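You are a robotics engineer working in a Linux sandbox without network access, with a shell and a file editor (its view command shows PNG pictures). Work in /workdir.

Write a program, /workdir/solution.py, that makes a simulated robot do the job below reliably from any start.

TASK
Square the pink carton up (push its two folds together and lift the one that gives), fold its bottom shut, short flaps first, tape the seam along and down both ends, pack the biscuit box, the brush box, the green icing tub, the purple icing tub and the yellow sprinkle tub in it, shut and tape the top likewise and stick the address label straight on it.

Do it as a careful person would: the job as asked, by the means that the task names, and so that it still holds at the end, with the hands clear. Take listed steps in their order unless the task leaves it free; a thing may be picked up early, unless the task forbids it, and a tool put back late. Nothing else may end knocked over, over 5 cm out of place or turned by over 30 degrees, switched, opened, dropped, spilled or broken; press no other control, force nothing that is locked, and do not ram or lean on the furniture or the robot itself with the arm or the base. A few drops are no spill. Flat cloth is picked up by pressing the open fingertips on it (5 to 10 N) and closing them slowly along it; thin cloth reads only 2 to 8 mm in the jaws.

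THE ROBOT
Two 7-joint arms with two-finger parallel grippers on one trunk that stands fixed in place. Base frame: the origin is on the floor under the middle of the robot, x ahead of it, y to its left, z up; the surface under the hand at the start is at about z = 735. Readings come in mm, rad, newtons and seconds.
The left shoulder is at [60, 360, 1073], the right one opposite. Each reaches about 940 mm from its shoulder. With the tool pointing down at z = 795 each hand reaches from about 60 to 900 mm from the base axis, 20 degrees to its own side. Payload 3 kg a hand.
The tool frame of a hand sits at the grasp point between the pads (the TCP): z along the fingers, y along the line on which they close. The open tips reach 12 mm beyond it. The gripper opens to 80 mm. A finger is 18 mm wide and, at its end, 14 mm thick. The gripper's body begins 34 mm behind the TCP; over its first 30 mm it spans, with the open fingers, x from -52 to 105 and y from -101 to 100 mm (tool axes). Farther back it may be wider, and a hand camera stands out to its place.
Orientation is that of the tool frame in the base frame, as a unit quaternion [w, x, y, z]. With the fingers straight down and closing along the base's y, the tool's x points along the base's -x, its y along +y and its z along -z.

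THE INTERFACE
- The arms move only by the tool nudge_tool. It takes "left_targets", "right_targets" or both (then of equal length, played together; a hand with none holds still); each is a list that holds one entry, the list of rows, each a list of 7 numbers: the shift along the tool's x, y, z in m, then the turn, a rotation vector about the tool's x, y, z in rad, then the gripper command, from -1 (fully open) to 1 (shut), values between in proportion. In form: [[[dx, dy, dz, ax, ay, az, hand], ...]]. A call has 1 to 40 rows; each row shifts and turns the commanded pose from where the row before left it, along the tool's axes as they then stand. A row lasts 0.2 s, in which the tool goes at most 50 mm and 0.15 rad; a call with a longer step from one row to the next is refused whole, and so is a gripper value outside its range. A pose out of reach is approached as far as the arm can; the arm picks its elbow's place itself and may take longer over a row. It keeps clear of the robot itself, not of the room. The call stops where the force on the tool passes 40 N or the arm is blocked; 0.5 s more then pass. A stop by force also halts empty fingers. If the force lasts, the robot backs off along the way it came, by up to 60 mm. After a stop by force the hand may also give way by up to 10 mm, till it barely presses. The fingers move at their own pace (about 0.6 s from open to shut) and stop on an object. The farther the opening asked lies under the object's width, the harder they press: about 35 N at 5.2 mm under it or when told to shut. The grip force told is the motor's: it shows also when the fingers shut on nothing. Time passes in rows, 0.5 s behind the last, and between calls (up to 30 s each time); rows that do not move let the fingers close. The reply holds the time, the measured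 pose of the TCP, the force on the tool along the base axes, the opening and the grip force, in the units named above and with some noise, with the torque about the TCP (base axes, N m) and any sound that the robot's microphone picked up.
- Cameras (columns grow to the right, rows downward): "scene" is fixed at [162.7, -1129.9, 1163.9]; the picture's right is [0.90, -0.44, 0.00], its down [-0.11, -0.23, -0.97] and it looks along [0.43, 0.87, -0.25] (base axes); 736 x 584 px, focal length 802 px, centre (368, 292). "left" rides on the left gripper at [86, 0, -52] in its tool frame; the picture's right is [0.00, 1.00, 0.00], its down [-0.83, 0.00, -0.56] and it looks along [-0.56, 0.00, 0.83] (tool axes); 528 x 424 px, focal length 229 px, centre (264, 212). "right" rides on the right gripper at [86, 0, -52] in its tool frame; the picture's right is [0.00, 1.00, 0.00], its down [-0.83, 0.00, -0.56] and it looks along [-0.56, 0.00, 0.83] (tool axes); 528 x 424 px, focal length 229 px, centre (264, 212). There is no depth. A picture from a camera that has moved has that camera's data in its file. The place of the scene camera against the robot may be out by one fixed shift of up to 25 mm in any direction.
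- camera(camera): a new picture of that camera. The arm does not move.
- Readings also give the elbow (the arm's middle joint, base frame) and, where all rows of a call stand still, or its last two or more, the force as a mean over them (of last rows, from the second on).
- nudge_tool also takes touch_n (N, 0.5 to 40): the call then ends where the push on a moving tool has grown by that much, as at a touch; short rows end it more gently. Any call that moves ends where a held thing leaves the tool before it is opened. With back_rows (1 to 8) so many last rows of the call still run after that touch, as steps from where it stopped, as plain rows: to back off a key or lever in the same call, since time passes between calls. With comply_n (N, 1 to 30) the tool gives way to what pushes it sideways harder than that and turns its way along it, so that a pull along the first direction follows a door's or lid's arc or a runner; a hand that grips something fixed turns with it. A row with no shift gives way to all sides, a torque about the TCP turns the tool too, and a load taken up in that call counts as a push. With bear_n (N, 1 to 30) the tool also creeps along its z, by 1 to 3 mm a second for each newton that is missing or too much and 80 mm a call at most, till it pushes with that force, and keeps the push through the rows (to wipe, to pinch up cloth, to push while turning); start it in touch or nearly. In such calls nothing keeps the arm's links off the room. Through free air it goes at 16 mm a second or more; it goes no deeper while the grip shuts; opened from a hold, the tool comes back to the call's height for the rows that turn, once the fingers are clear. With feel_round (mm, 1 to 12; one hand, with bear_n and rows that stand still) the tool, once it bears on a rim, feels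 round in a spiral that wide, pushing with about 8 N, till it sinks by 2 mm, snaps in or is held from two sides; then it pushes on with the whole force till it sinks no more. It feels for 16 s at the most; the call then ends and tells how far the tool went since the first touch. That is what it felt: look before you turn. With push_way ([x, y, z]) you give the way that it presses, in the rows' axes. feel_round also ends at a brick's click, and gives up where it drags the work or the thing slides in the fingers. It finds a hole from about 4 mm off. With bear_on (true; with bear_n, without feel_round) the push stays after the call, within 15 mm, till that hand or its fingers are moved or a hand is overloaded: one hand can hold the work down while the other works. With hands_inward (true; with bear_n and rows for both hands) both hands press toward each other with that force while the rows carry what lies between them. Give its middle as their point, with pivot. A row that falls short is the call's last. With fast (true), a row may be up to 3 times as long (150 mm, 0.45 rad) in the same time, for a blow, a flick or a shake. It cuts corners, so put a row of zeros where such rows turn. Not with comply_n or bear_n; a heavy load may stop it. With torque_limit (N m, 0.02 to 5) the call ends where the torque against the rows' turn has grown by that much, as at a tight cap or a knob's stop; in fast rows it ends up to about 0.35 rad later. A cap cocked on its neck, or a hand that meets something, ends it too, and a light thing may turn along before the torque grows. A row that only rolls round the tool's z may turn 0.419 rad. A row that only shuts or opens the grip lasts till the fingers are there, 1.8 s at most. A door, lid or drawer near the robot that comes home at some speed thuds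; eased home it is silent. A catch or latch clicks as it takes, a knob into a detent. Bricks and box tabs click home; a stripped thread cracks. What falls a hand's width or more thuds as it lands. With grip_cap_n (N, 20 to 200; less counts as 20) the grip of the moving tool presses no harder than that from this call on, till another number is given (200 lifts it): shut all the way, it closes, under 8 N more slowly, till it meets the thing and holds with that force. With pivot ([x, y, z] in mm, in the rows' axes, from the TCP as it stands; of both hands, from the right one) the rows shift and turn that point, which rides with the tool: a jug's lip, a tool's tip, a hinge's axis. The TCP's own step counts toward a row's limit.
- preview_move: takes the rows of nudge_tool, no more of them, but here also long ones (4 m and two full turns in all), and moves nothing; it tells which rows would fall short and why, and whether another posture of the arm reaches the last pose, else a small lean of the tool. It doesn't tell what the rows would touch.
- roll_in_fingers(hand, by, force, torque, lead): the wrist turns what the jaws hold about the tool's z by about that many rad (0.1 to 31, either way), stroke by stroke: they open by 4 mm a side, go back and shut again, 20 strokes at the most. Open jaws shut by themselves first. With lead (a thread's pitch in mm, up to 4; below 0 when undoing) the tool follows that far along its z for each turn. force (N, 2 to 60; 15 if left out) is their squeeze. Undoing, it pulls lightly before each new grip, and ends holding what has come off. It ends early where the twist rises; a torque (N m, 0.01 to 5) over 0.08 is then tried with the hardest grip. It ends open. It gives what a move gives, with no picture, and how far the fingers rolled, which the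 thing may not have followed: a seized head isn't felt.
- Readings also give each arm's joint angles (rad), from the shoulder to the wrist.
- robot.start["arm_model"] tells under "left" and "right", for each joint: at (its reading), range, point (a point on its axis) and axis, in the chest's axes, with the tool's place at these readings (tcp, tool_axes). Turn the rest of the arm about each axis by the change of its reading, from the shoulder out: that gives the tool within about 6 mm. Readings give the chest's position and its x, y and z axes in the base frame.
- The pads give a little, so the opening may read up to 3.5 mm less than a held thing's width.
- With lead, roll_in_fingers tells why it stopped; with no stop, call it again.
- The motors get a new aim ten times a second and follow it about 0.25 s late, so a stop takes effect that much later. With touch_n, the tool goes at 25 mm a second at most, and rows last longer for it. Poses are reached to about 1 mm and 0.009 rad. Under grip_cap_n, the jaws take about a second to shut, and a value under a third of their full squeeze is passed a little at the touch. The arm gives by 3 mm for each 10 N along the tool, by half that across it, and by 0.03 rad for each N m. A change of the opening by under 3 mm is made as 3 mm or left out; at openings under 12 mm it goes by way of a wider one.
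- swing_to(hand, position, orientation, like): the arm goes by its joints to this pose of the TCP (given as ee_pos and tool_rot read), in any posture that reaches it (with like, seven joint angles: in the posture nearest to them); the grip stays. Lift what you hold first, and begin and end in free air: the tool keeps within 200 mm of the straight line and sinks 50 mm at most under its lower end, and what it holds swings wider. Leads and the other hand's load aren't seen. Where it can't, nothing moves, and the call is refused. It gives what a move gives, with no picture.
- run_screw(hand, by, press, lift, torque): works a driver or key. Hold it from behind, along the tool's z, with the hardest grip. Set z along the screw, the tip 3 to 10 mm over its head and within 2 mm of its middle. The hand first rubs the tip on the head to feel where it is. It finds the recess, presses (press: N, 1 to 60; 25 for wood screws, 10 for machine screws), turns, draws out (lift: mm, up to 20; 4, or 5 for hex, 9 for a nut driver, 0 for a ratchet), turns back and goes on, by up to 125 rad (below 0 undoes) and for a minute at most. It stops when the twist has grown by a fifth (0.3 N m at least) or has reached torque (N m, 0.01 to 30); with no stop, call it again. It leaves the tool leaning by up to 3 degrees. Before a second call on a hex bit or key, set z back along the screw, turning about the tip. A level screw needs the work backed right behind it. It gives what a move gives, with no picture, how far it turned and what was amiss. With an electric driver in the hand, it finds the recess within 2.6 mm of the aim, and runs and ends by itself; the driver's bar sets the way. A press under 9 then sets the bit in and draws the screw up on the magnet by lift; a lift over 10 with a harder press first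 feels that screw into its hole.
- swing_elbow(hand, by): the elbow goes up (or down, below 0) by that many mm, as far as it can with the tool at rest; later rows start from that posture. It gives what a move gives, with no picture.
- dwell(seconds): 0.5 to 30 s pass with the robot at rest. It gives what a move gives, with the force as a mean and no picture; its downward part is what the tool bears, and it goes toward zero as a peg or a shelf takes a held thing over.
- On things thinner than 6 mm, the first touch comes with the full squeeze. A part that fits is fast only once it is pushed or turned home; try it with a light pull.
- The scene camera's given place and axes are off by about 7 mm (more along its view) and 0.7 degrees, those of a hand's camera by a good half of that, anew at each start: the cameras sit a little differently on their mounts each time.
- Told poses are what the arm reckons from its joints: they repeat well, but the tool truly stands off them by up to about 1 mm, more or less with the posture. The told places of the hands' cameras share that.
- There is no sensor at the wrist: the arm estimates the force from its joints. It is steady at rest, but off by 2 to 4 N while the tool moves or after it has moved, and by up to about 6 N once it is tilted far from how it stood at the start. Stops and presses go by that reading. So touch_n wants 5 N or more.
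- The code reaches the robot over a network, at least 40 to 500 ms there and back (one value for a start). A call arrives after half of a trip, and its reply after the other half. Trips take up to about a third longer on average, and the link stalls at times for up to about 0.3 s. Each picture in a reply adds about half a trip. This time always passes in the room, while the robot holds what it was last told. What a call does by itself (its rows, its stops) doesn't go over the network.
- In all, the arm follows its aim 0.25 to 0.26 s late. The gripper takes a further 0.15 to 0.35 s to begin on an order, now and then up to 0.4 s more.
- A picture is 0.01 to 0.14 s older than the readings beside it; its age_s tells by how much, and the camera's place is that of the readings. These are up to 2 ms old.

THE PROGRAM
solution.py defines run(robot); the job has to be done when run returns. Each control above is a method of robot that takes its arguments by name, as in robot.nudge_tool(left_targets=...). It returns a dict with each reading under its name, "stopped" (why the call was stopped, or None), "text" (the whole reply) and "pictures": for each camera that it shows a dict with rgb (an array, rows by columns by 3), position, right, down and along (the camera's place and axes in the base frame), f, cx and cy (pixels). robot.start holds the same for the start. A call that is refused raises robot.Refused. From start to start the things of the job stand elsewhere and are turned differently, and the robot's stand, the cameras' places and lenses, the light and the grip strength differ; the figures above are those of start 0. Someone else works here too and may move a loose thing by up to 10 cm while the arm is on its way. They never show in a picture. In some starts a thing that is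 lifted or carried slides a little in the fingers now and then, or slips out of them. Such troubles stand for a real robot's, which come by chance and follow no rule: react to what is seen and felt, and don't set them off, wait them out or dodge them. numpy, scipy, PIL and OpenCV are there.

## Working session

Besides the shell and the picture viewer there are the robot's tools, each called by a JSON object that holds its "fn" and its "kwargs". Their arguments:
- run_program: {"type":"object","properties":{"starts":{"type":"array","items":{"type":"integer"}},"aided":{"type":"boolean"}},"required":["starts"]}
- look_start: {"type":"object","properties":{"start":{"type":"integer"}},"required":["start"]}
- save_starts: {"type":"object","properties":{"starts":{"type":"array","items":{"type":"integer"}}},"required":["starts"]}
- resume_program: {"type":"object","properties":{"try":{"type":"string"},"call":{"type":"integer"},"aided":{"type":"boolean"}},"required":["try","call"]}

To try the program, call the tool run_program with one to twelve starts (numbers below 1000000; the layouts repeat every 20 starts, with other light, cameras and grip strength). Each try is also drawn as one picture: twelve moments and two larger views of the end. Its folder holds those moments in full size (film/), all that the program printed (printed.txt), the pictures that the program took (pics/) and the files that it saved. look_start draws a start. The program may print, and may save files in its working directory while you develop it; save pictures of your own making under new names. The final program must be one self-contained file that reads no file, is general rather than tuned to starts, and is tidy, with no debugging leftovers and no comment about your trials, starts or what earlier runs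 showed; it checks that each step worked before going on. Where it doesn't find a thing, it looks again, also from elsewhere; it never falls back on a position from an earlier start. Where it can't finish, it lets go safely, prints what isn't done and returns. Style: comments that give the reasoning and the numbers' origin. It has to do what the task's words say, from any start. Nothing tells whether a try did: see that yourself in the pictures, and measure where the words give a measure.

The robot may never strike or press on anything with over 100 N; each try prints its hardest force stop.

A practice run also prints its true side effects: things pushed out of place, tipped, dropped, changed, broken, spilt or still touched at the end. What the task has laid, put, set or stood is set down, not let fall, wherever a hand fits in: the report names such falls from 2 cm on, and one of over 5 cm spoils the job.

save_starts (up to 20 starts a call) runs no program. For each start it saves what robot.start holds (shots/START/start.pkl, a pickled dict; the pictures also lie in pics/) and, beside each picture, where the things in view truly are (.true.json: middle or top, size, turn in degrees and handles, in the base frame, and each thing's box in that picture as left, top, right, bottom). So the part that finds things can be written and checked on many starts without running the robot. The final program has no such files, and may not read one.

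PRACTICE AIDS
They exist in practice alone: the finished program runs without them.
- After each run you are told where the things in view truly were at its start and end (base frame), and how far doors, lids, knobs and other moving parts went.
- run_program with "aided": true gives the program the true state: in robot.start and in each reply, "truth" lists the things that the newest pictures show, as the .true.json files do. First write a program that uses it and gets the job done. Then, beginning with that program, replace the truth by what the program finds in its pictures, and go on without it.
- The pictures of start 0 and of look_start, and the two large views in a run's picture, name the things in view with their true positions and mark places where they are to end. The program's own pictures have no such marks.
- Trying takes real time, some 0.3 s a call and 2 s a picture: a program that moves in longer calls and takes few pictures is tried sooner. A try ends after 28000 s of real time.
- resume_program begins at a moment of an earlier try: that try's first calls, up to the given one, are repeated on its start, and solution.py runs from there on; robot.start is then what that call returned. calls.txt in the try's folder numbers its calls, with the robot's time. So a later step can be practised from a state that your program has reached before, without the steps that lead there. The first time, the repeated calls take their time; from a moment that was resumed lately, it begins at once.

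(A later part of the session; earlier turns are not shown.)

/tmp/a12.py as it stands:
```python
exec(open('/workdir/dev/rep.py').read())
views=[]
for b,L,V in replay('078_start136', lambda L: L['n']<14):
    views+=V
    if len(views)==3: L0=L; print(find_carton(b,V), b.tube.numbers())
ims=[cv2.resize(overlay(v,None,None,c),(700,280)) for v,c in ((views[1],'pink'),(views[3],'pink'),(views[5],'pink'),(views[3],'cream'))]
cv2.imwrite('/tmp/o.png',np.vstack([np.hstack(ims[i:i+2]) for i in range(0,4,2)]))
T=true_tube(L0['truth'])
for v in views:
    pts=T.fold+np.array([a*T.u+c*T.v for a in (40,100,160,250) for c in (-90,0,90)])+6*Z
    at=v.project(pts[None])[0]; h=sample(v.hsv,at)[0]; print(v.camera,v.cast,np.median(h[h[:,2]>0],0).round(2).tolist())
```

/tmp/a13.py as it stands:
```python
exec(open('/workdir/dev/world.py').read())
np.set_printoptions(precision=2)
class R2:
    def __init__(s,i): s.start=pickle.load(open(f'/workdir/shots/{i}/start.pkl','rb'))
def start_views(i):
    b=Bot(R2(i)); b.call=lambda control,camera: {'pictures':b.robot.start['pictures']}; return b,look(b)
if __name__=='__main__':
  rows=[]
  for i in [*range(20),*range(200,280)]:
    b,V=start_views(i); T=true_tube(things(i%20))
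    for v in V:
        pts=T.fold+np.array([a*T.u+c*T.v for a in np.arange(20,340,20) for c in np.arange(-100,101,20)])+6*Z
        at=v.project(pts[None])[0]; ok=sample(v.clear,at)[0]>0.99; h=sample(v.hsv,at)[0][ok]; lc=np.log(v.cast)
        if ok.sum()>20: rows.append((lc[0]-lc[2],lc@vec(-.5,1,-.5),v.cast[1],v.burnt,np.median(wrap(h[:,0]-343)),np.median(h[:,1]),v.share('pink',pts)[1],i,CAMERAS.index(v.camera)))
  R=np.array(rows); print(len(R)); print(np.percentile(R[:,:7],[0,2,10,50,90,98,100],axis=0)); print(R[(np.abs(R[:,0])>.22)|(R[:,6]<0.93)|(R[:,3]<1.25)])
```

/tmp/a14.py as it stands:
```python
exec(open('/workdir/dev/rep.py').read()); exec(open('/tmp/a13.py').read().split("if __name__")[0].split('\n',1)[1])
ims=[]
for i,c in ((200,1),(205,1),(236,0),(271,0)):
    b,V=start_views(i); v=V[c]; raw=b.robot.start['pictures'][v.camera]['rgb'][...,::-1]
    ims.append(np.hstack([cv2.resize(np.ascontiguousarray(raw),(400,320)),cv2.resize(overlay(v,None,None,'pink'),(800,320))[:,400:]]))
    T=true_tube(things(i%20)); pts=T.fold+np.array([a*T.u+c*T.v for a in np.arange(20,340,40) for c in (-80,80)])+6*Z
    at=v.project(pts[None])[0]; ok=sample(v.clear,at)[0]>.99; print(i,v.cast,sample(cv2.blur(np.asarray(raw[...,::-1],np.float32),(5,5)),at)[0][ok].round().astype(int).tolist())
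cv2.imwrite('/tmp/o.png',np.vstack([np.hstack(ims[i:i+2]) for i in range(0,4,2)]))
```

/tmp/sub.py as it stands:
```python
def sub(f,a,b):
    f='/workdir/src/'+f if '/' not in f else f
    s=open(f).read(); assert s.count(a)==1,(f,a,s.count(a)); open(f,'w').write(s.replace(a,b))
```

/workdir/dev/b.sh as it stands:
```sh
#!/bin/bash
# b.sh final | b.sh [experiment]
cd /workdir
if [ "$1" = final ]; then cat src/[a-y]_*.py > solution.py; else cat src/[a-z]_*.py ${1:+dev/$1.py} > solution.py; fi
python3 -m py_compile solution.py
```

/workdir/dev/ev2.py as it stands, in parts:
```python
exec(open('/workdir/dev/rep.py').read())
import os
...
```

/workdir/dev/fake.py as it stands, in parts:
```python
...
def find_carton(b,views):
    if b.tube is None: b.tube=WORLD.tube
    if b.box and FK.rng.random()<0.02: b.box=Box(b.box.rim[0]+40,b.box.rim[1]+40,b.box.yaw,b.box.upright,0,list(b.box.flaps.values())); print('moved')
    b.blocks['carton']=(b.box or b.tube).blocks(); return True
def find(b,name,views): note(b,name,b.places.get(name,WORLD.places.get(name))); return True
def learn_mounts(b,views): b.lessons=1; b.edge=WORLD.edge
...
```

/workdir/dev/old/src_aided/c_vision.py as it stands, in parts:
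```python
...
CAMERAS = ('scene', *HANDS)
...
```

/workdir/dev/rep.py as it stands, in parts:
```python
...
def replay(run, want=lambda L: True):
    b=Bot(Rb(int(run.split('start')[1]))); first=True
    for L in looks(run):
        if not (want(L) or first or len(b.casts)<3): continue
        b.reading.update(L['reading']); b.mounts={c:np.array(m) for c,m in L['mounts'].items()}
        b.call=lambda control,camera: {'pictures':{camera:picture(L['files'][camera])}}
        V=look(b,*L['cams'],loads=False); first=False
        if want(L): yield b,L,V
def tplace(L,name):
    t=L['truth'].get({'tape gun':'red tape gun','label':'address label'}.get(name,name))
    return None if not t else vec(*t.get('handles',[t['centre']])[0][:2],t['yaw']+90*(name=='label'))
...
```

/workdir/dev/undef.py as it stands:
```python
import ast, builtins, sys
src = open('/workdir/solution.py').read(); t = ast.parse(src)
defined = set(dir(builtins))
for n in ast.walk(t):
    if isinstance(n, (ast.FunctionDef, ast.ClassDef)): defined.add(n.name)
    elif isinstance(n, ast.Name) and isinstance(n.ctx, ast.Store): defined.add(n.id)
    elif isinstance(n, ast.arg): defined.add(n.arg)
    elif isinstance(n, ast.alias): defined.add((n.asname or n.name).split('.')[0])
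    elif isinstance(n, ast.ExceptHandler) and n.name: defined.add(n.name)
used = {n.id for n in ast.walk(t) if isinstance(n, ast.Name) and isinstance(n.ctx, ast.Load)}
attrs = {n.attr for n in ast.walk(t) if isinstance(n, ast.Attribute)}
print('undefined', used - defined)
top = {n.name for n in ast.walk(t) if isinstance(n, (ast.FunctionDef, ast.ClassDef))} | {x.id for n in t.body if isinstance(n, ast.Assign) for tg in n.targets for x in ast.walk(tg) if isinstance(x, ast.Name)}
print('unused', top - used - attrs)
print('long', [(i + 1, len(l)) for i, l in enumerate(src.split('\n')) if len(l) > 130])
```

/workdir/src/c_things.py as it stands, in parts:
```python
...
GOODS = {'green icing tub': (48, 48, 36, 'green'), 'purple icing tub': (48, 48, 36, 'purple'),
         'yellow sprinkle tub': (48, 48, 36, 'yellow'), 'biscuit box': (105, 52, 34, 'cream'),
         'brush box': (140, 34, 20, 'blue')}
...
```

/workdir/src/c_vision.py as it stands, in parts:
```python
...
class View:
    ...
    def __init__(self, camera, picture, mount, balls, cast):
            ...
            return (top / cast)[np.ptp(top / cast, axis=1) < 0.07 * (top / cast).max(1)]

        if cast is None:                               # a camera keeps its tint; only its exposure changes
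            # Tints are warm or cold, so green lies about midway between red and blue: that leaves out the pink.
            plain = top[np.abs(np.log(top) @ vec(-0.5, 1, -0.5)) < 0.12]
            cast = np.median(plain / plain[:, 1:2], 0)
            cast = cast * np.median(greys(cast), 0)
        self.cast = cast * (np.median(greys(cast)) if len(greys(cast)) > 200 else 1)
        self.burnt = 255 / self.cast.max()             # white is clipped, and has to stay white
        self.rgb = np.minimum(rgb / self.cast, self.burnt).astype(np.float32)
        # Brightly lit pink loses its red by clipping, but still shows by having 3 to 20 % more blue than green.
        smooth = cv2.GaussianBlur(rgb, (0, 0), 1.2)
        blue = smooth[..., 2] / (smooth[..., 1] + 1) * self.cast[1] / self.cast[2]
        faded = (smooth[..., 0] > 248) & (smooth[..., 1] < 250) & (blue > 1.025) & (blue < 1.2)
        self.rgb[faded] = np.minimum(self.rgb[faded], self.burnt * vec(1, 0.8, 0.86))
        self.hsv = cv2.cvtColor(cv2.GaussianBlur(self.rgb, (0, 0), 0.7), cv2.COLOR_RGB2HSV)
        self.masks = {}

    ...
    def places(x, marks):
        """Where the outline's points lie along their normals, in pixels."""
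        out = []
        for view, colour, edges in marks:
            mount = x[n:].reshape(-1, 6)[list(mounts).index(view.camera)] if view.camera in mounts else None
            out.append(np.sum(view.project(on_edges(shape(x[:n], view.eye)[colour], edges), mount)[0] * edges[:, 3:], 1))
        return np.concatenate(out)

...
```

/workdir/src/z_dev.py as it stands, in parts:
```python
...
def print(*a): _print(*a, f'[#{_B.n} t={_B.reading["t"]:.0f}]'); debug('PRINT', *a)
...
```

View /tmp/o.png

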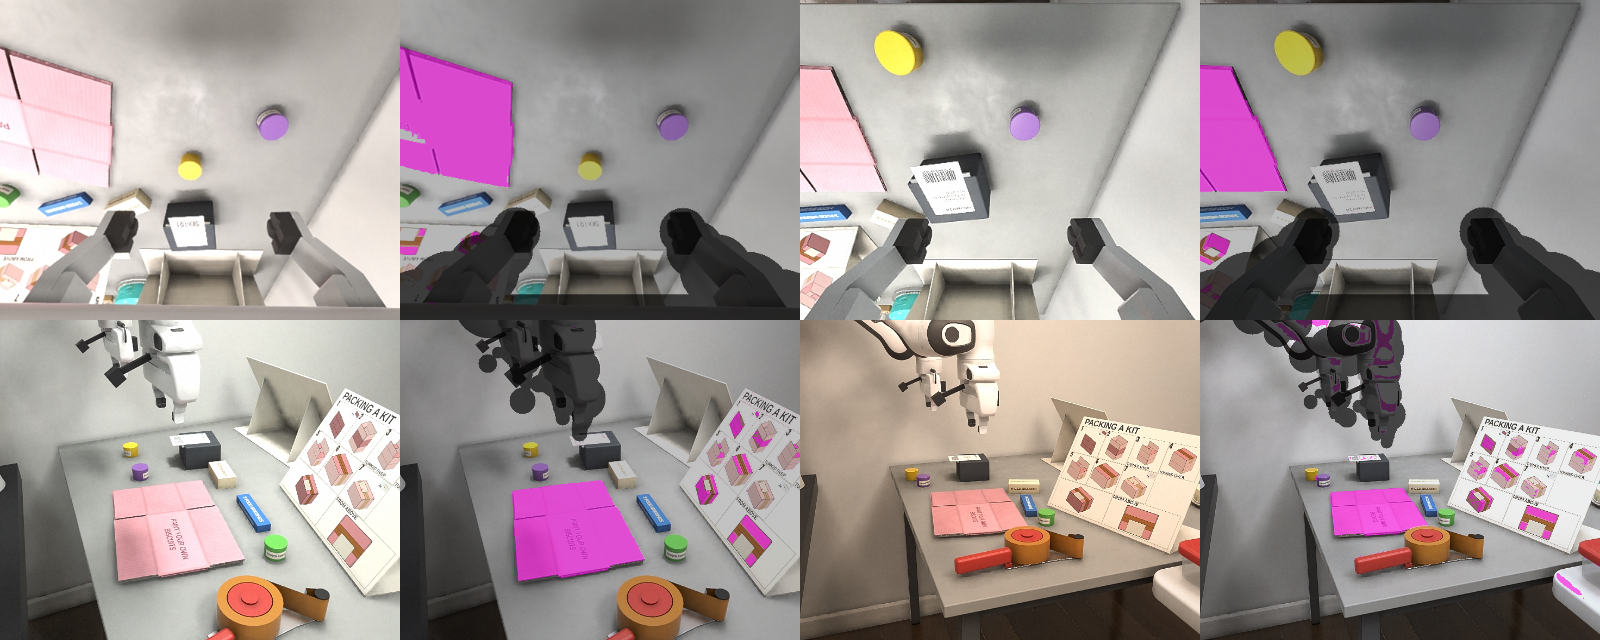

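```bash
cd /workdir; cat > /tmp/p1.py <<'EOF'
exec(open('/tmp/sub.py').read())
sub('c_vision.py', "(blue > 1.025) & (blue < 1.2)", "(blue > 1.045) & (blue < 1.2)")
sub('c_vision.py', "by having 3 to 20 % more blue than green.", "by having some 7 % more blue than green.")
EOF
python3 /tmp/p1.py; dev/b.sh; python3 /tmp/a13.py | grep -E "(200|205|236|271)\. "; python3 /tmp/a14.py >/dev/null; cp /tmp/o.png /tmp/o1.png; python3 /tmp/a12.py; cat src/d_eyes.py
```

```text
 [  0.06  -0.   203.69   1.21  -1.17   0.2    0.96 200.     1.  ]
 [  0.23   0.01 144.21   1.59   3.26   0.26   0.85 271.     0.  ]
True [520.7 175.5 -99.9   9.7]
scene [138.9 139.2 135. ] [348.8900146484375, 0.28999999165534973, 1.409999966621399]
left [201.7 147.8 120.3] [341.8699951171875, 0.20000000298023224, 1.2599999904632568]
right [168.  166.6 160.8] [348.9200134277344, 0.28999999165534973, 1.3600000143051147]
left [212.8 155.9 126.9] [341.6400146484375, 0.20000000298023224, 1.190000057220459]
right [149.6 148.4 143.2] [348.8900146484375, 0.28999999165534973, 1.440000057220459]
left [179.3 131.3 106.9] [342.17999267578125, 0.20000000298023224, 1.4199999570846558]
right [170.5 169.1 163.2] [348.19000244140625, 0.2800000011920929, 1.399999976158142]


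# ---------------------------------------------------------------- finding things

# How far the cameras may sit off their told places (mm, degrees), as the maker gives it.
MOUNT_DOUBT = {'scene': vec(12, 12, 12, 0.7, 0.7, 0.7), **dict.fromkeys(HANDS, vec(3, 3, 3, 0.35, 0.35, 0.35))}
FINGER_BALLS = ((6, 5, 11), (8, -5, 12), (13, -15, 13), (20, -25, 14), (26, -33, 14))      # outward, z, radius


def look(b, *cameras, loads=True):
    """New views; the arms are blanked out in them, and with `loads` what the hands hold."""
    views = []
    for camera in cameras or CAMERAS:
        picture, balls = b.call('camera', camera=camera)['pictures'][camera], []
        for hand in HANDS:
            (p, R), half = b.pose(hand), b.get(hand, 'grip_width') / 2
            balls += [[*(p + R @ vec(0, side * (half + y), z)), r] for side in (1, -1) for y, z, r in FINGER_BALLS]
            whole = b.balls(hand)
            balls += [*whole[:Arm.FINGERS]] * (hand != camera) + [*whole[Arm.LOAD:]] * loads
        views.append(View(camera, picture, b.mounts[camera], np.array(balls), b.casts.get(camera)))
        b.casts[camera] = views[-1].cast
    return views


def best_fit(views, shape, guesses, doubt, least):
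    """The numbers that explain most of the outline, from the guesses in turn; None if under `least` of it is met."""
    best, most = None, 0
    for guess in guesses:
        numbers, share, count = fit(views, shape, guess, doubt, 20)
        if share > least and count > 15 and share ** 2 * count > most:
            best, most = numbers, share ** 2 * count
            if share > 0.75:
                break
    return best


def find_carton(b, views):
    """Fits the carton, lying or standing, beginning with how it is thought to be. Returns False if it is not seen."""
    if b.box:
        shape, guess = box_shape(b.box.upright), b.box.numbers()
        free = guess[4:] < 85                          # shut flaps do not show in the outline
        doubt, spans = np.r_[30, 30, 10, 1.5, np.where(free, 15, 0.1)], np.r_[75, 75, 15, 0, 60 * free]
    else:
        shape, guess = tube_shape, b.tube and b.tube.numbers()
        doubt, spans = vec(30, 30, 10, 20), vec(75, 75, 15, 45)

    def guesses():
        if guess is not None:
            yield guess
            yield grope(views, shape, guess, spans * (np.arange(len(spans)) < 3))
            yield grope(views, shape, guess, spans)
        if not b.box:
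            for x, y, yaw in search(views, 'pink', TABLE + 6, LENGTH + WIDTH, WALL + 2 * FLAP, np.arange(-180, 0, 5), 1):
                yield vec(x - 180 * cosd(yaw), y - 180 * sind(yaw), yaw, 2)

    # Before the cameras' mounts are known, the views disagree by several pixels.
    numbers = best_fit(views, shape, guesses(), doubt, 0.5 if b.lessons else 0.25)
    if numbers is None:
        return False
    if 0 < b.lessons < 7 and len(views) == 3 and (b.box or numbers[3] > 80):
        # The opened carton has depth, so the first looks at it tell more of the mounts than the flat one did.
        numbers = fit(views, shape, numbers, doubt, 7, {camera: 0.3 * MOUNT_DOUBT[camera] for camera in CAMERAS})[0]
        b.lessons += 1
    if b.box:
        b.box = Box(*numbers[:3], b.box.upright, numbers[3], numbers[4:])
    else:
        b.tube = Tube(*numbers[:3], max(numbers[3], 2))
    b.blocks['carton'] = (b.box or b.tube).blocks()
    return True


def see_carton(b, *cameras):
    """The carton as it is now. Where it is not as it was thought to be, it may still be moving: then look once more."""
    for _ in range(4):
        before = (b.box or b.tube).numbers()
        if not find_carton(b, look(b, *cameras)):
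            raise Trouble('the carton is not seen')
        if np.hypot(*((b.box or b.tube).numbers() - before)[:2]) < 10:
            break
    return b.box or b.tube


def sought(name):
    """A loose thing's shape, then the colour, height, length and width of the patch by which it is first found."""
    if name == 'tape gun':
        return gun_shape, 'red', TABLE + 43, 128, 24
    if name == 'label':
        return label_shape(FEEDER_TOP), 'white', FEEDER_TOP, LABEL_LENGTH, LABEL_WIDTH
    length, width, height, colour = GOODS[name]
    return goods_shape(name), colour, TABLE + height, length, width


def note(b, name, place):
    def block(ahead, aside, *size):
        return *(place[:2] + rot(Z, place[2])[:2, :2] @ vec(ahead, aside)), place[2], *size

    b.places[name] = place
    if name == 'tape gun':                             # handle, roll and head
        b.blocks[name] = [block(10, 0, 70, 14, TABLE + 45, 5), block(133, 27, 53, 53, TABLE + 58, 53),
                          block(215, -15, 33, 30, TABLE + 58, 10)]
    elif name == 'label':                              # with its feeder
        b.blocks[name] = [block(14, 0, 71, 60, FEEDER_TOP, 0)]
    else:
        length, width, height, _ = GOODS[name]
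        b.blocks[name] = [block(0, 0, length / 2, width / 2, TABLE + height, width / 2 * (length == width))]


def find(b, name, views):
    """Fits a loose thing, where it was or else wherever its colour shows. The label points away from the robot."""
    shape, colour, height, length, width = sought(name)

    def scaled(numbers, eye):
        # From near by, a few millimetres of doubt in the camera's height make some percent of the size.
        return {colour: [solid + (solid - vec(*numbers[:2], 0)) * vec(1, 1, 0) * numbers[3] / 100 for solid in solids]
                for colour, solids in shape(numbers[:3], eye).items()}

    def guesses(views):
        if name in b.places:
            yield np.r_[b.places[name], 0]
        for place in search(views, colour, height, length, width, np.arange(-90, 90, 8) if length > width else [0]):
            yield np.r_[place, 0]
            if name == 'tape gun':                     # once dropped, it may point any way
                yield np.r_[place + vec(0, 0, 180), 0]

    # Pale patches abound, so they have to fit better. What other things hide from most views has to fit well in one.
    attempts = [(views, 0.62 if colour in ('cream', 'white') else 0.45)] + [([view], 0.8) for view in views[:0:-1]]
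    for some, least in attempts:
        if (numbers := best_fit(some, scaled, guesses(some), vec(30, 30, 20, 1.5), least)) is not None:
            note(b, name, numbers[:3])
            return True
    return False


def close_in(b, hand, name, way_for):
    """Comes down by all but the last pose of the thing's way, looking from each. Returns the way as it is then."""
    for stage in range(len(way_for(b.places[name])) - 1):
        for _ in range(3):
            before = b.places[name]
            b.move(hand, way_for(before)[stage], step=30)
            if not find(b, name, look(b, hand)):
                raise Trouble(f'the {name} is not seen')
            off = np.hypot(*(b.places[name] - before)[:2])
            if off > 20:
                raise Trouble(f'the {name} has been moved')
            if off < 6:
                break
    return way_for(b.places[name])


def see_held(b, hand, *cameras):
    """How far the held thing has slid between the pads, as `slid` takes it."""
    name, place, grip = b.held[hand]
    views, (p, R) = look(b, *cameras, loads=False), b.pose(hand)

    def shape(slide, eye):
        q, Q = slid(grip, slide)
        return {colour: [(solid - q) @ Q @ R.T + p for solid in solids]
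                for colour, solids in sought(name)[0](place, eye).items()}

    slide = best_fit(views, shape, [np.zeros(3), vec(0, 0, 8), vec(0, 0, -8)], vec(5, 3, 5), 0.2)
    return np.zeros(3) if slide is None else slide


def viewpoints(b):
    """Both hands' poses for looking the work over; the first two are turned so that errors of the mounts show."""
    x, y = b.blocks['carton'][0][:2] if 'carton' in b.blocks else (HOME['left'][0][0], 0)
    lift = 0 if b.lessons == 0 else 70
    for ahead, aside, z, turn in ((-20, 190, 1040, 70), (90, 190, 1010, -35), (130, 250, 1100, 0), (-60, 380, 1100, 30)):
        yield {hand: [(vec(np.clip(x + ahead, 430, 730), np.clip(y + side * aside, -430, 400), z + lift),
                       rot(Z, -side * turn) @ DOWN)] for hand, side in zip(HANDS, (1, -1))}


def learn_mounts(b, views):
    """Finds how the cameras really sit, from the one flat carton that all the views have to agree on."""
    numbers, share, _ = fit(views, tube_shape, b.tube.numbers() * vec(1, 1, 1, 0) + vec(0, 0, 0, 2), vec(30, 30, 10, 0.01),
                            20, MOUNT_DOUBT)
    if share < 0.72:
        b.mounts = {camera: np.zeros(6) for camera in CAMERAS}
        raise Trouble('the pictures of the carton do not agree')
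    b.tube, b.lessons = Tube(*numbers), 1
    b.edge = (b.tube.fold + 180 * b.tube.u)[0] - 150       # the work top reaches at least as near as the flat carton


def survey(b):
    """Finds the carton and all that stands about it, from as many places as that takes."""
    b.home()
    views = look(b)
    missing = ['carton', *(name for name in (*GOODS, 'tape gun', 'label') if name not in b.packed)]
    if find_carton(b, views):
        missing.remove('carton')
    for k, ways in enumerate([*viewpoints(b), None]):
        if b.lessons or k >= 2:
            if 'carton' in missing and find_carton(b, views):
                missing.remove('carton')
            if not b.lessons and 'carton' not in missing:
                learn_mounts(b, views)
            missing = [name for name in missing if name == 'carton' or not find(b, name, views)]
        if not missing or not ways:
            break
        b.ready(ways)
        views += look(b, *HANDS)
    # A thing that is only hidden now is looked at anyway before it is taken.
    if unseen := [name for name in missing if name not in b.places]:
        raise Trouble('not found: ' + ', '.join(unseen))
```

View /tmp/o.png

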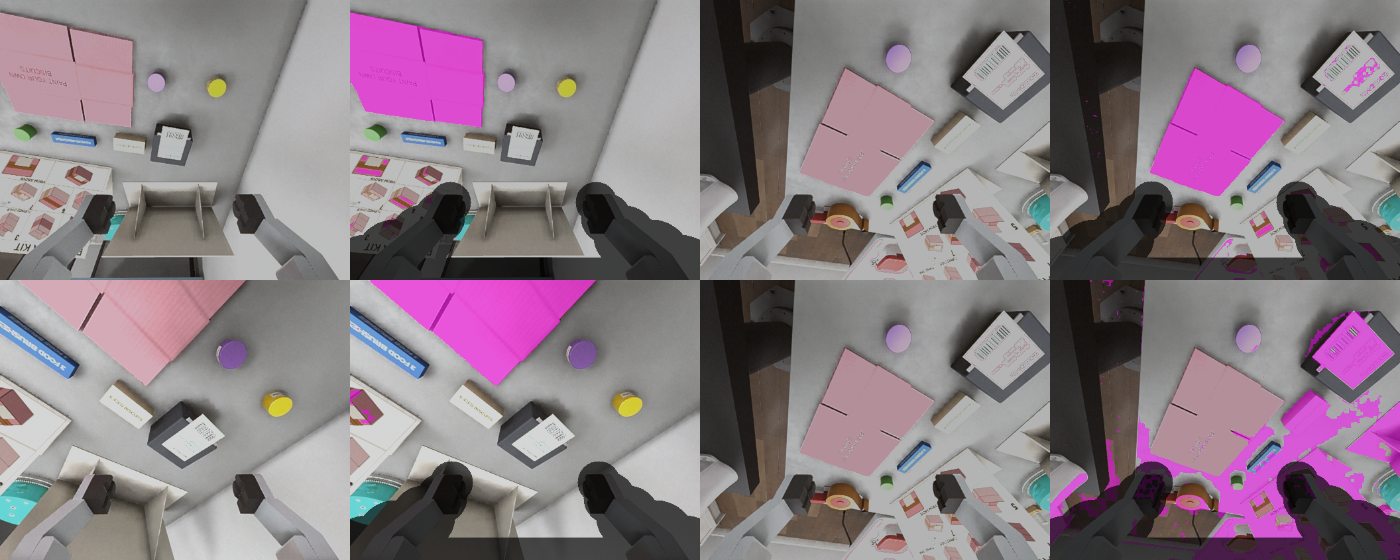

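```bash
cd /workdir; cat > /tmp/p1.py <<'EOF'
exec(open('/tmp/sub.py').read())
s=open('/workdir/src/c_vision.py').read()
i=s.index("        self.burnt = 255 / self.cast.max()"); j=s.index("        self.hsv = ")
s=s[:i]+"""        self.burnt = 255 / self.cast[1:].max()         # white is clipped, and has to stay white
        self.rgb = np.minimum(rgb / self.cast, self.burnt).astype(np.float32)
        # Red clips first. It is made good from the other two: pink has some 7 % more blue than green, cream has less.
        red, green, blue = np.moveaxis(cv2.GaussianBlur(rgb, (0, 0), 1.2), -1, 0)
        pink = (red > 248) & (green < 245) & (np.abs(blue / (green + 1) * self.cast[1] / self.cast[2] - 1.12) < 0.075)
        pale = self.rgb[..., 1] + np.maximum(self.rgb[..., 1] - self.rgb[..., 2], 0) / 3
        self.rgb[..., 0] = np.maximum(self.rgb[..., 0], (red > 248) * np.where(pink, 1.35 * self.rgb[..., 1], pale))
"""+s[j:]
open('/workdir/src/c_vision.py','w').write(s)
EOF
python3 /tmp/p1.py; dev/b.sh; python3 /tmp/a13.py | grep -E "(200|205|236|271)\. ";  python3 /tmp/a12.py; ls dev; cat dev/world.py
```

```text
 [  0.23   0.01 144.21   1.77   3.5    0.26   0.85 271.     0.  ]
True [520.8 174.5 -99.9  10. ]
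scene [138.9 139.2 135. ] [348.8900146484375, 0.28999999165534973, 1.409999966621399]
left [201.7 147.8 120.3] [346.30999755859375, 0.25999999046325684, 1.350000023841858]
right [168.  166.6 160.8] [348.9200134277344, 0.28999999165534973, 1.3600000143051147]
left [212.8 155.9 126.9] [346.70001220703125, 0.25999999046325684, 1.399999976158142]
right [149.6 148.4 143.2] [348.8900146484375, 0.28999999165534973, 1.440000057220459]
left [179.3 131.3 106.9] [347.2200012207031, 0.25999999046325684, 1.5499999523162842]
right [170.5 169.1 163.2] [348.19000244140625, 0.2800000011920929, 1.399999976158142]
b.sh
col.py
data.py
dip.py
dip2.py
e1.py
e10.py
e11.py
e12.py
e13.py
e14.py
e15.py
e16.py
e17.py
e18.py
e2.py
e20.py
e21.py
e22.py
e23.py
e24.py
e25.py
e26.py
e27.py
e28.py
e29.py
e3.py
e30.py
e31.py
e32.py
e33.py
e34.py
e35.py
e4.py
e5.py
e6.py
e7.py
e8.py
e9.py
ev.py
ev2.py
fake.py
flap0.py
gun0.py
hs.py
kin.py
kin2.py
last.sh
lay.py
lib0.py
maps.py
model0.py
mont.py
move0.py
off.py
off2.py
old
old_e_stand.py
pic.sh
plan0.py
rect.py
rep.py
scan1.py
stand0.py
t1.py
t2.py
t3.py
t4.py
t5.py
t6.py
tp.py
tr.sh
truths.py
undef.py
v1.py
v10.py
v2.py
v3.py
v4.py
v5.py
v6.py
v7.py
v8.py
v9.py
vis.py
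w1.py
w10.py
w11.py
w12.py
w2.py
w3.py
w4.py
w5.py
w6.py
w7.py
w8.py
w9.py
world.py
import sys, glob, json, pickle, time
for f in sorted(glob.glob('/workdir/src/[a-y]_*.py')): exec(open(f).read())
np.set_printoptions(precision=1, suppress=True, linewidth=200)
def heading(v): return np.degrees(np.arctan2(v[1], v[0]))
class Rb:
    def __init__(s,i): s.start=pickle.load(open(f'/workdir/shots/{i%20}/start.pkl','rb'))
def things(i):
    seen={}
    for f in sorted(glob.glob(f'/workdir/shots/{i}/pics/000_*.true.json')):
        for t in json.load(open(f))['things']: seen[t['name']]=t
    for d in sorted(glob.glob(f'/workdir/runs/*_start{i}/looks.jsonl')):
        for l in list(open(d))[:3]:
            l=json.loads(l)
            if l['n']<16:
                for n,t in l['truth'].items(): seen.setdefault(n,t)
    return seen
def true_tube(T):
    if 'pink carton' in T:
        c = T['pink carton']; u = vec(cosd(c['yaw']), sind(c['yaw']), 0); o = vec(*c['centre'])
    else:
        w = T['pink carton back wall']; v = vec(*w['axis']) * np.sign(w['axis'][0]); u = np.cross(v, Z); o = vec(*w['centre']) - u * 150
    return Tube(*(o - 105 * u)[:2], heading(u), 2)
def world(i):
    b=Bot(Rb(i)); T=things(i); b.missing=[]
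    for name in (*GOODS,'tape gun','label'):
        t=T.get({'tape gun': 'red tape gun', 'label': 'address label'}.get(name, name))
        if not t: b.missing.append(name); continue
        note(b,name,vec(*t.get('handles',[t['centre']])[0][:2], t['yaw']+90*(name=='label')))
    b.tube=true_tube(T); b.edge=(b.tube.fold+180*b.tube.u)[0]-150; b.T=T
    return b
```

View /tmp/o.png

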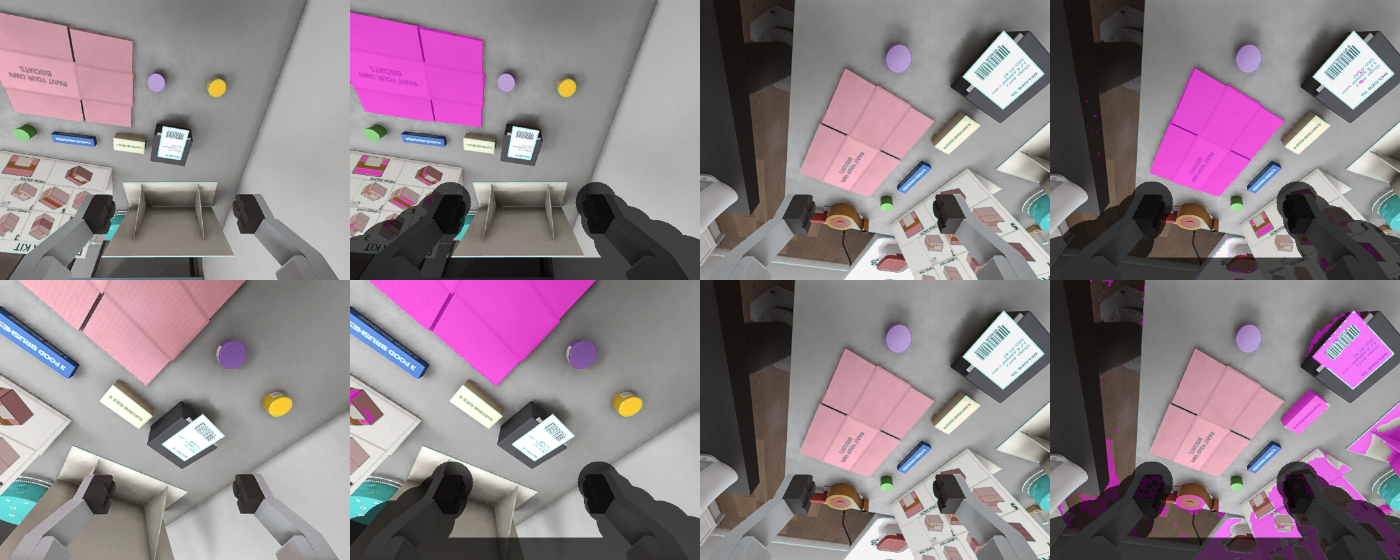

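```bash
cd /workdir; cat > /tmp/p1.py <<'EOF'
exec(open('/tmp/sub.py').read())
sub('c_vision.py', """        red, green, blue = np.moveaxis(cv2.GaussianBlur(rgb, (0, 0), 1.2), -1, 0)
        pink = (red > 248) & (green < 245) & (np.abs(blue / (green + 1) * self.cast[1] / self.cast[2] - 1.12) < 0.075)
        pale = self.rgb[..., 1] + np.maximum(self.rgb[..., 1] - self.rgb[..., 2], 0) / 3
        self.rgb[..., 0] = np.maximum(self.rgb[..., 0], (red > 248) * np.where(pink, 1.35 * self.rgb[..., 1], pale))
""", """        red, green, blue = np.moveaxis(self.rgb, -1, 0)
        smooth = cv2.GaussianBlur(rgb, (0, 0), 1.2)
        excess = smooth[..., 2] / (smooth[..., 1] + 1) * self.cast[1] / self.cast[2] - 1
        pink = (smooth[..., 0] > 248) & (smooth[..., 1] < 245) & (excess > 0.045) & (excess < 0.2)
        whole = np.where(pink, 1.35 * green, green + np.maximum(green - blue, 0) / 3)
        np.maximum(red, whole * (rgb[..., 0] > 245), out=red)
""")
EOF
python3 /tmp/p1.py; dev/b.sh; cat > /tmp/a15.py <<'EOF'
exec(open('/workdir/dev/rep.py').read())
import sys
for run in sys.argv[1:]:
    views=[]; 
    for b,L,V in replay(run, lambda L: L['n']<14):
        if not views: L0=L; bb=b
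        views+=V; 
        if len(views)==3: ok=find_carton(b,V)
        for k,t in L['truth'].items(): L0['truth'].setdefault(k,t)
        if len(views)>=7: break
    b.mounts={c:np.zeros(6) for c in CAMERAS}
    for v in views: v.mount=b.mounts[v.camera]
    out=[run,ok]
    try:
        if not ok: find_carton(b,views)
        learn_mounts(b,views)
        for name in (*GOODS,'tape gun','label'):
            f=find(b,name,views); t=tplace(L0,name)
            out.append(name[:3]+':'+('--' if not f else '?' if t is None else '%.0f'%np.hypot(*(b.places[name]-t)[:2])))
    except Trouble as e: out.append(e)
    print(*out,flush=True)
EOF
ls runs | grep -E "^07[678]" | xargs -n 18 -P2 python3 /tmp/a15.py
```

```text
077_start126 True gre:0 pur:1 yel:1 bis:3 bru:2 tap:2 lab:0
076_start101 True gre:1 pur:1 yel:2 bis:3 bru:0 tap:1 lab:1
077_start127 True gre:1 pur:1 yel:1 bis:2 bru:1 tap:2 lab:1
076_start102 True gre:2 pur:1 yel:2 bis:1 bru:0 tap:2 lab:2
076_start103 True gre:1 pur:0 yel:2 bis:2 bru:2 tap:1 lab:1
077_start128 True gre:3 pur:2 yel:0 bis:2 bru:2 tap:2 lab:1
076_start105 True gre:2 pur:2 yel:2 bis:4 bru:3 tap:3 lab:1
077_start129 True gre:1 pur:3 yel:1 bis:1 bru:1 tap:1 lab:2
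076_start106 True gre:1 pur:1 yel:1 bis:3 bru:1 tap:3 lab:1
078_start130 True gre:1 pur:1 yel:0 bis:2 bru:2 tap:2 lab:1
078_start131 True gre:0 pur:4 yel:3 bis:1 bru:1 tap:1 lab:2
076_start108 True gre:1 pur:1 yel:2 bis:2 bru:1 tap:4 lab:1
078_start132 True gre:3 pur:1 yel:2 bis:3 bru:3 tap:4 lab:1
076_start109 True gre:2 pur:4 yel:2 bis:1 bru:2 tap:1 lab:0
078_start133 True gre:1 pur:0 yel:1 bis:2 bru:1 tap:1 lab:1
078_start134 True gre:2 pur:4 yel:2 bis:2 bru:1 tap:5 lab:1
076_start110 True gre:1 pur:1 yel:2 bis:3 bru:2 tap:1 lab:1
078_start135 True gre:2 pur:2 yel:3 bis:4 bru:3 tap:5 lab:2
076_start116 True gre:1 pur:2 yel:3 bis:3 bru:2 tap:1 lab:1
078_start136 True gre:3 pur:1 yel:2 bis:1 bru:2 tap:2 lab:1
076_start117 True gre:1 pur:2 yel:2 bis:-- bru:0 tap:2 lab:2
077_start118 True gre:1 pur:2 yel:2 bis:3 bru:2 tap:3 lab:1
078_start137 True gre:1 pur:1 yel:1 bis:-- bru:1 tap:1 lab:1
077_start119 True gre:1 pur:2 yel:2 bis:2 bru:1 tap:2 lab:1
078_start138 True gre:2 pur:1 yel:0 bis:2 bru:2 tap:2 lab:1
077_start120 True gre:2 pur:3 yel:1 bis:4 bru:3 tap:1 lab:3
078_start139 True gre:1 pur:2 yel:1 bis:2 bru:1 tap:2 lab:1
078_start141 True gre:1 pur:2 yel:2 bis:3 bru:2 tap:3 lab:1
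077_start121 True gre:0 pur:0 yel:1 bis:1 bru:1 tap:2 lab:2
078_start146 True gre:2 pur:1 yel:1 bis:2 bru:1 tap:1 lab:0
077_start122 True gre:1 pur:1 yel:3 bis:4 bru:1 tap:1 lab:1
077_start123 True gre:2 pur:0 yel:1 bis:2 bru:2 tap:3 lab:0
077_start124 True gre:1 pur:2 yel:2 bis:2 bru:1 tap:3 lab:1
077_start125 True gre:1 pur:3 yel:1 bis:1 bru:2 tap:2 lab:4
```

```bash
cd /workdir; dev/b.sh; python3 dev/undef.py; timeout 500 python3 dev/fake.py 3:0 5:0.02 2>&1 | tail -20
```

```text
undefined set()
unused {'__init__', '_'}
long [(1785, 132), (1878, 132), (2124, 188), (2125, 224), (2127, 177), (2142, 161), (2143, 193), (2152, 152), (2161, 137), (2167, 197), (2172, 239), (2176, 150), (2177, 173), (2182, 195), (2187, 158)]
== opening its top out 247 10
== packing the green icing tub 278 11
While packing the green icing tub: fake stop.
While packing the green icing tub: fake stop.
== packing the purple icing tub 348 14
While packing the purple icing tub: the hand meets something above the purple icing tub.
== packing the yellow sprinkle tub 394 17
While packing the yellow sprinkle tub: fake stop.
   route left -23 1 ['carry_out', 'survey', 'home'] [ 480.  300. 1140.] [ 0.  -0.4  0.1  2.3  0.   1.2  0.1] [ 580.  420. 1200.]
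== packing the biscuit box 426 20
== packing the brush box 451 21
While packing the brush box: the hand meets something above the brush box.
While packing the brush box: the hand meets something above the brush box.
While packing the brush box: the hand meets something above the brush box.
== folding the top shut 528 25
== taping the top 571 26
While taping the top: fake stop.
== sticking the label on 637 27
While sticking the label on: fake stop.
The carton is packed, taped and labelled.
```

{"fn": "run_program", "kwargs": {"starts": [152,153,154,155,156,166,140,142,143,144,147,151], "aided": true}}

```text
start 152: the program ran to its end; ended at 1182 s after 609 calls; force stops 0; side effects: none; picture: runs/084_start152/film.png
truly, at the start (base frame, mm): pink carton middle [548.0, 71.0, 737.0], turned -80.0 degrees; biscuit box middle [745.0, 45.0, 752.0], turned -90.0 degrees; pink carton inside top [504.0, 63.0, 813.0], turned -80.0 degrees; brush box middle [736.0, -158.0, 745.0], turned -98.0 degrees; green icing tub middle [635.0, -241.0, 753.0], turned -98.0 degrees; purple icing tub middle [546.0, 243.0, 753.0], turned 167.0 degrees; yellow sprinkle tub middle [845.0, 29.0, 753.0], turned 88.0 degrees; address label middle [770.0, 216.0, 810.0], turned -86.0 degrees; pink carton right top flap middle [662.0, -93.0, 739.0], turned to -0.0 degrees (shut 90.0, open 0.0); pink carton right wall middle [578.0, -107.0, 739.0], turned to 2.0 degrees (shut 90.0, open 0.0); pink carton back top flap middle [661.0, -62.0, 746.0], turned to 0.0 degrees (shut 90.0, open 0.0); pink carton back wall middle [573.0, -77.0, 746.0], turned to 178.0 degrees (shut 90.0, open 0.0); pink carton left wall middle [543.0, 100.0, 743.0], turned to 2.0 degrees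 (shut 90.0, open 0.0); pink carton left bottom flap middle [459.0, 86.0, 743.0], turned to 0.0 degrees (shut 90.0, open 0.0); pink carton right bottom flap middle [494.0, -121.0, 739.0], turned to -0.0 degrees (shut 90.0, open 0.0); pink carton left top flap middle [627.0, 114.0, 743.0], turned to 0.0 degrees (shut 90.0, open 0.0)
truly, at the end (base frame, mm): pink carton middle [594.0, -33.0, 787.0], turned -93.0 degrees; address label middle [554.0, -24.0, 840.0], turned 177.0 degrees; pink carton right top flap middle [514.0, -100.0, 832.0], turned to 92.6 degrees (shut 90.0, open 0.0); pink carton right wall middle [513.0, -138.0, 787.0], turned to 88.5 degrees (shut 90.0, open 0.0); pink carton back top flap middle [479.0, -31.0, 838.0], turned to 90.0 degrees (shut 90.0, open 0.0); pink carton left top flap middle [522.0, 38.0, 831.0], turned to 94.3 degrees (shut 90.0, open 0.0); red tape gun middle [582.0, -401.0, 764.0], turned 10.0 degrees; pink carton front top flap middle [556.0, -31.0, 838.0], turned to 90.4 degrees (shut 90.0, open 0.0); pink carton left wall middle [522.0, 76.0, 787.0], turned to 88.5 degrees (shut 90.0, open 0.0); pink carton back wall middle [441.0, -29.0, 787.0], turned to 91.5 degrees (shut 90.0, open 0.0)
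truly, parts that move: pink carton right top flap turns from 90 (shut) to 0 (open) degrees: -0 at the start, -124.1 to 153.7 on the way, 92.6 at the end; pink carton right wall turns from 90 (shut) to 0 (open) degrees: 2 at the start, 2 to 135 on the way, 88.5 at the end; pink carton back top flap turns from 90 (shut) to 0 (open) degrees: 0 at the start, -126.1 to 90.4 on the way, 90 at the end; pink carton back wall turns from 90 (shut) to 0 (open) degrees: 178 at the start, 45 to 178 on the way, 91.5 at the end; pink carton left wall turns from 90 (shut) to 0 (open) degrees: 2 at the start, 2 to 135 on the way, 88.5 at the end; pink carton left bottom flap turns from 90 (shut) to 0 (open) degrees: 0 at the start, 0 to 153.5 on the way, 89.7 at the end; pink carton right bottom flap turns from 90 (shut) to 0 (open) degrees: -0 at the start, -0 to 153.2 on the way, 89.7 at the end; pink carton left top flap turns from 90 (shut) to 0 (open) degrees: 0 at the start, -123.3 to 156.6 on the way, 94.3 at the end
label at [10.3 34.   0. ] [#608 t=1180]
The carton is packed, taped and labelled. [#608 t=1180]

start 153: the program ran to its end; ended at 1070 s after 609 calls; force stops 0; side effects: none; picture: runs/084_start153/film.png
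truly, at the start (base frame, mm): pink carton middle [526.0, -19.0, 737.0], turned -106.0 degrees; biscuit box middle [769.0, 68.0, 752.0], turned 90.0 degrees; pink carton inside top [483.0, -6.0, 813.0], turned -106.0 degrees; brush box middle [716.0, -93.0, 745.0], turned -103.0 degrees; green icing tub middle [666.0, -256.0, 753.0], turned -68.0 degrees; purple icing tub middle [544.0, 392.0, 753.0], turned -146.0 degrees; yellow sprinkle tub middle [416.0, 156.0, 753.0], turned 120.0 degrees; address label middle [711.0, 234.0, 810.0], turned -64.0 degrees; pink carton back top flap middle [570.0, -187.0, 746.0], turned to 0.0 degrees (shut 90.0, open 0.0); pink carton right top flap middle [558.0, -215.0, 739.0], turned to -0.0 degrees (shut 90.0, open 0.0); red tape gun middle [524.0, -388.0, 764.0], turned 7.0 degrees; label feeder middle [734.0, 245.0, 772.0], turned -64.0 degrees; pink carton back wall middle [485.0, -163.0, 746.0], turned to 178.0 degrees (shut 90.0, open 0.0); carton leaflet middle [876.0, -228.0, 868.0], turned -86.0 degrees; pink carton right wall middle [477.0, -192.0, 739.0], turned to 2.0 degrees (shut 90.0, open 0.0); pink carton front top flap middle [611.0, -43.0, 737.0], turned to 0.0 degrees (shut 90.0, open 0.0)
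truly, at the end (base frame, mm): pink carton middle [549.0, -57.0, 787.0], turned -94.0 degrees; address label middle [510.0, -48.0, 840.0], turned 175.0 degrees; pink carton right top flap middle [465.0, -123.0, 832.0], turned to 93.9 degrees (shut 90.0, open 0.0); pink carton right wall middle [464.0, -161.0, 787.0], turned to 87.6 degrees (shut 90.0, open 0.0); pink carton front top flap middle [511.0, -54.0, 838.0], turned to 90.4 degrees (shut 90.0, open 0.0); red tape gun middle [523.0, -391.0, 764.0], turned 7.0 degrees; pink carton back top flap middle [433.0, -54.0, 838.0], turned to 90.0 degrees (shut 90.0, open 0.0); pink carton left top flap middle [479.0, 14.0, 831.0], turned to 94.5 degrees (shut 90.0, open 0.0); pink carton left wall middle [480.0, 52.0, 787.0], turned to 87.6 degrees (shut 90.0, open 0.0); pink carton back wall middle [395.0, -51.0, 787.0], turned to 92.4 degrees (shut 90.0, open 0.0)
truly, parts that move: pink carton back top flap turns from 90 (shut) to 0 (open) degrees: 0 at the start, -123.8 to 90.4 on the way, 90 at the end; pink carton right top flap turns from 90 (shut) to 0 (open) degrees: -0 at the start, -124.6 to 156 on the way, 93.9 at the end; pink carton back wall turns from 90 (shut) to 0 (open) degrees: 178 at the start, 45 to 178 on the way, 92.4 at the end; pink carton right wall turns from 90 (shut) to 0 (open) degrees: 2 at the start, 2 to 135 on the way, 87.6 at the end; pink carton front top flap turns from 90 (shut) to 0 (open) degrees: 0 at the start, -122.6 to 90.5 on the way, 90.4 at the end; pink carton left top flap turns from 90 (shut) to 0 (open) degrees: 0 at the start, -124 to 157 on the way, 94.5 at the end; pink carton right bottom flap turns from 90 (shut) to 0 (open) degrees: -0 at the start, -0 to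 153 on the way, 89.7 at the end; pink carton back bottom flap turns from 90 (shut) to 0 (open) degrees: 0 at the start, -99.9 to 90.4 on the way, 90 at the end
While packing the purple icing tub: the purple icing tub has slipped out of the hand. [#268 t=514]
label at [ 8.1 34.1 -0.2] [#606 t=1069]
The carton is packed, taped and labelled. [#606 t=1069]

start 154: the program ran to its end; ended at 1219 s after 708 calls; force stops 0; side effects: none; picture: runs/084_start154/film.png
truly, at the start (base frame, mm): pink carton middle [415.0, 15.0, 737.0], turned -90.0 degrees; biscuit box middle [661.0, 51.0, 752.0], turned 150.0 degrees; pink carton inside top [370.0, 15.0, 813.0], turned -90.0 degrees; brush box middle [590.0, -120.0, 745.0], turned -90.0 degrees; green icing tub middle [623.0, -237.0, 753.0], turned -70.0 degrees; purple icing tub middle [318.0, 321.0, 753.0], turned -89.0 degrees; yellow sprinkle tub middle [319.0, 161.0, 753.0], turned 170.0 degrees; address label middle [530.0, 245.0, 810.0], turned -90.0 degrees; carton leaflet middle [769.0, -245.0, 868.0], turned -90.0 degrees; label feeder middle [556.0, 245.0, 772.0], turned -90.0 degrees; pink carton back top flap middle [504.0, -135.0, 746.0], turned to 0.0 degrees (shut 90.0, open 0.0); pink carton right top flap middle [500.0, -165.0, 739.0], turned to -0.0 degrees (shut 90.0, open 0.0); red tape gun middle [454.0, -386.0, 764.0], turned 10.0 degrees; pink carton back wall middle [415.0, -135.0, 746.0], turned to 178.0 degrees (shut 90.0, open 0.0); pink carton right wall middle [415.0, -165.0, 739.0], turned to 2.0 degrees (shut 90.0, open 0.0); pink carton left top flap middle [500.0, 45.0, 743.0], turned to 0.0 degrees (shut 90.0, open 0.0)
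truly, at the end (base frame, mm): pink carton middle [518.0, -65.0, 787.0], turned -93.0 degrees; address label middle [481.0, -64.0, 840.0], turned 176.0 degrees; pink carton right top flap middle [436.0, -132.0, 832.0], turned to 93.7 degrees (shut 90.0, open 0.0); pink carton right wall middle [435.0, -170.0, 787.0], turned to 87.6 degrees (shut 90.0, open 0.0); label feeder middle [555.0, 245.0, 772.0], turned -90.0 degrees; pink carton front top flap middle [480.0, -63.0, 838.0], turned to 90.4 degrees (shut 90.0, open 0.0); pink carton back top flap middle [403.0, -65.0, 838.0], turned to 90.0 degrees (shut 90.0, open 0.0); red tape gun middle [525.0, -409.0, 764.0], turned 9.0 degrees; pink carton left top flap middle [447.0, 5.0, 831.0], turned to 94.1 degrees (shut 90.0, open 0.0); carton leaflet middle [773.0, -244.0, 868.0], turned -89.0 degrees; pink carton left wall middle [447.0, 43.0, 787.0], turned to 87.6 degrees (shut 90.0, open 0.0); pink carton back wall middle [364.0, -62.0, 787.0], turned to 92.4 degrees (shut 90.0, open 0.0)
truly, parts that move: pink carton back top flap turns from 90 (shut) to 0 (open) degrees: 0 at the start, -124.4 to 90.4 on the way, 90 at the end; pink carton right top flap turns from 90 (shut) to 0 (open) degrees: -0 at the start, -125.8 to 155.7 on the way, 93.7 at the end; pink carton back wall turns from 90 (shut) to 0 (open) degrees: 178 at the start, 45 to 178 on the way, 92.4 at the end; pink carton right wall turns from 90 (shut) to 0 (open) degrees: 2 at the start, 2 to 135 on the way, 87.6 at the end; pink carton left top flap turns from 90 (shut) to 0 (open) degrees: 0 at the start, -125.6 to 156.5 on the way, 94.1 at the end; pink carton front top flap turns from 90 (shut) to 0 (open) degrees: 0 at the start,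 -124.2 to 90.4 on the way, 90.4 at the end; pink carton right bottom flap turns from 90 (shut) to 0 (open) degrees: -0 at the start, -0 to 153.7 on the way, 89.7 at the end; pink carton left wall turns from 90 (shut) to 0 (open) degrees: 2 at the start, 2 to 135 on the way, 87.6 at the end
While packing the yellow sprinkle tub: the yellow sprinkle tub has been moved. [#310 t=573]
While packing the biscuit box: the biscuit box has slipped out of the hand. [#389 t=691]
While packing the brush box: the brush box has slipped out of the hand. [#441 t=765]
While taping the top: the tape gun has been moved. [#542 t=945]
label at [ 2.3 35.7  0.3] [#702 t=1219]
The carton is packed, taped and labelled. [#702 t=1219]

start 155: the program ran to its end; ended at 1027 s after 613 calls; force stops 0; side effects: none; picture: runs/084_start155/film.png
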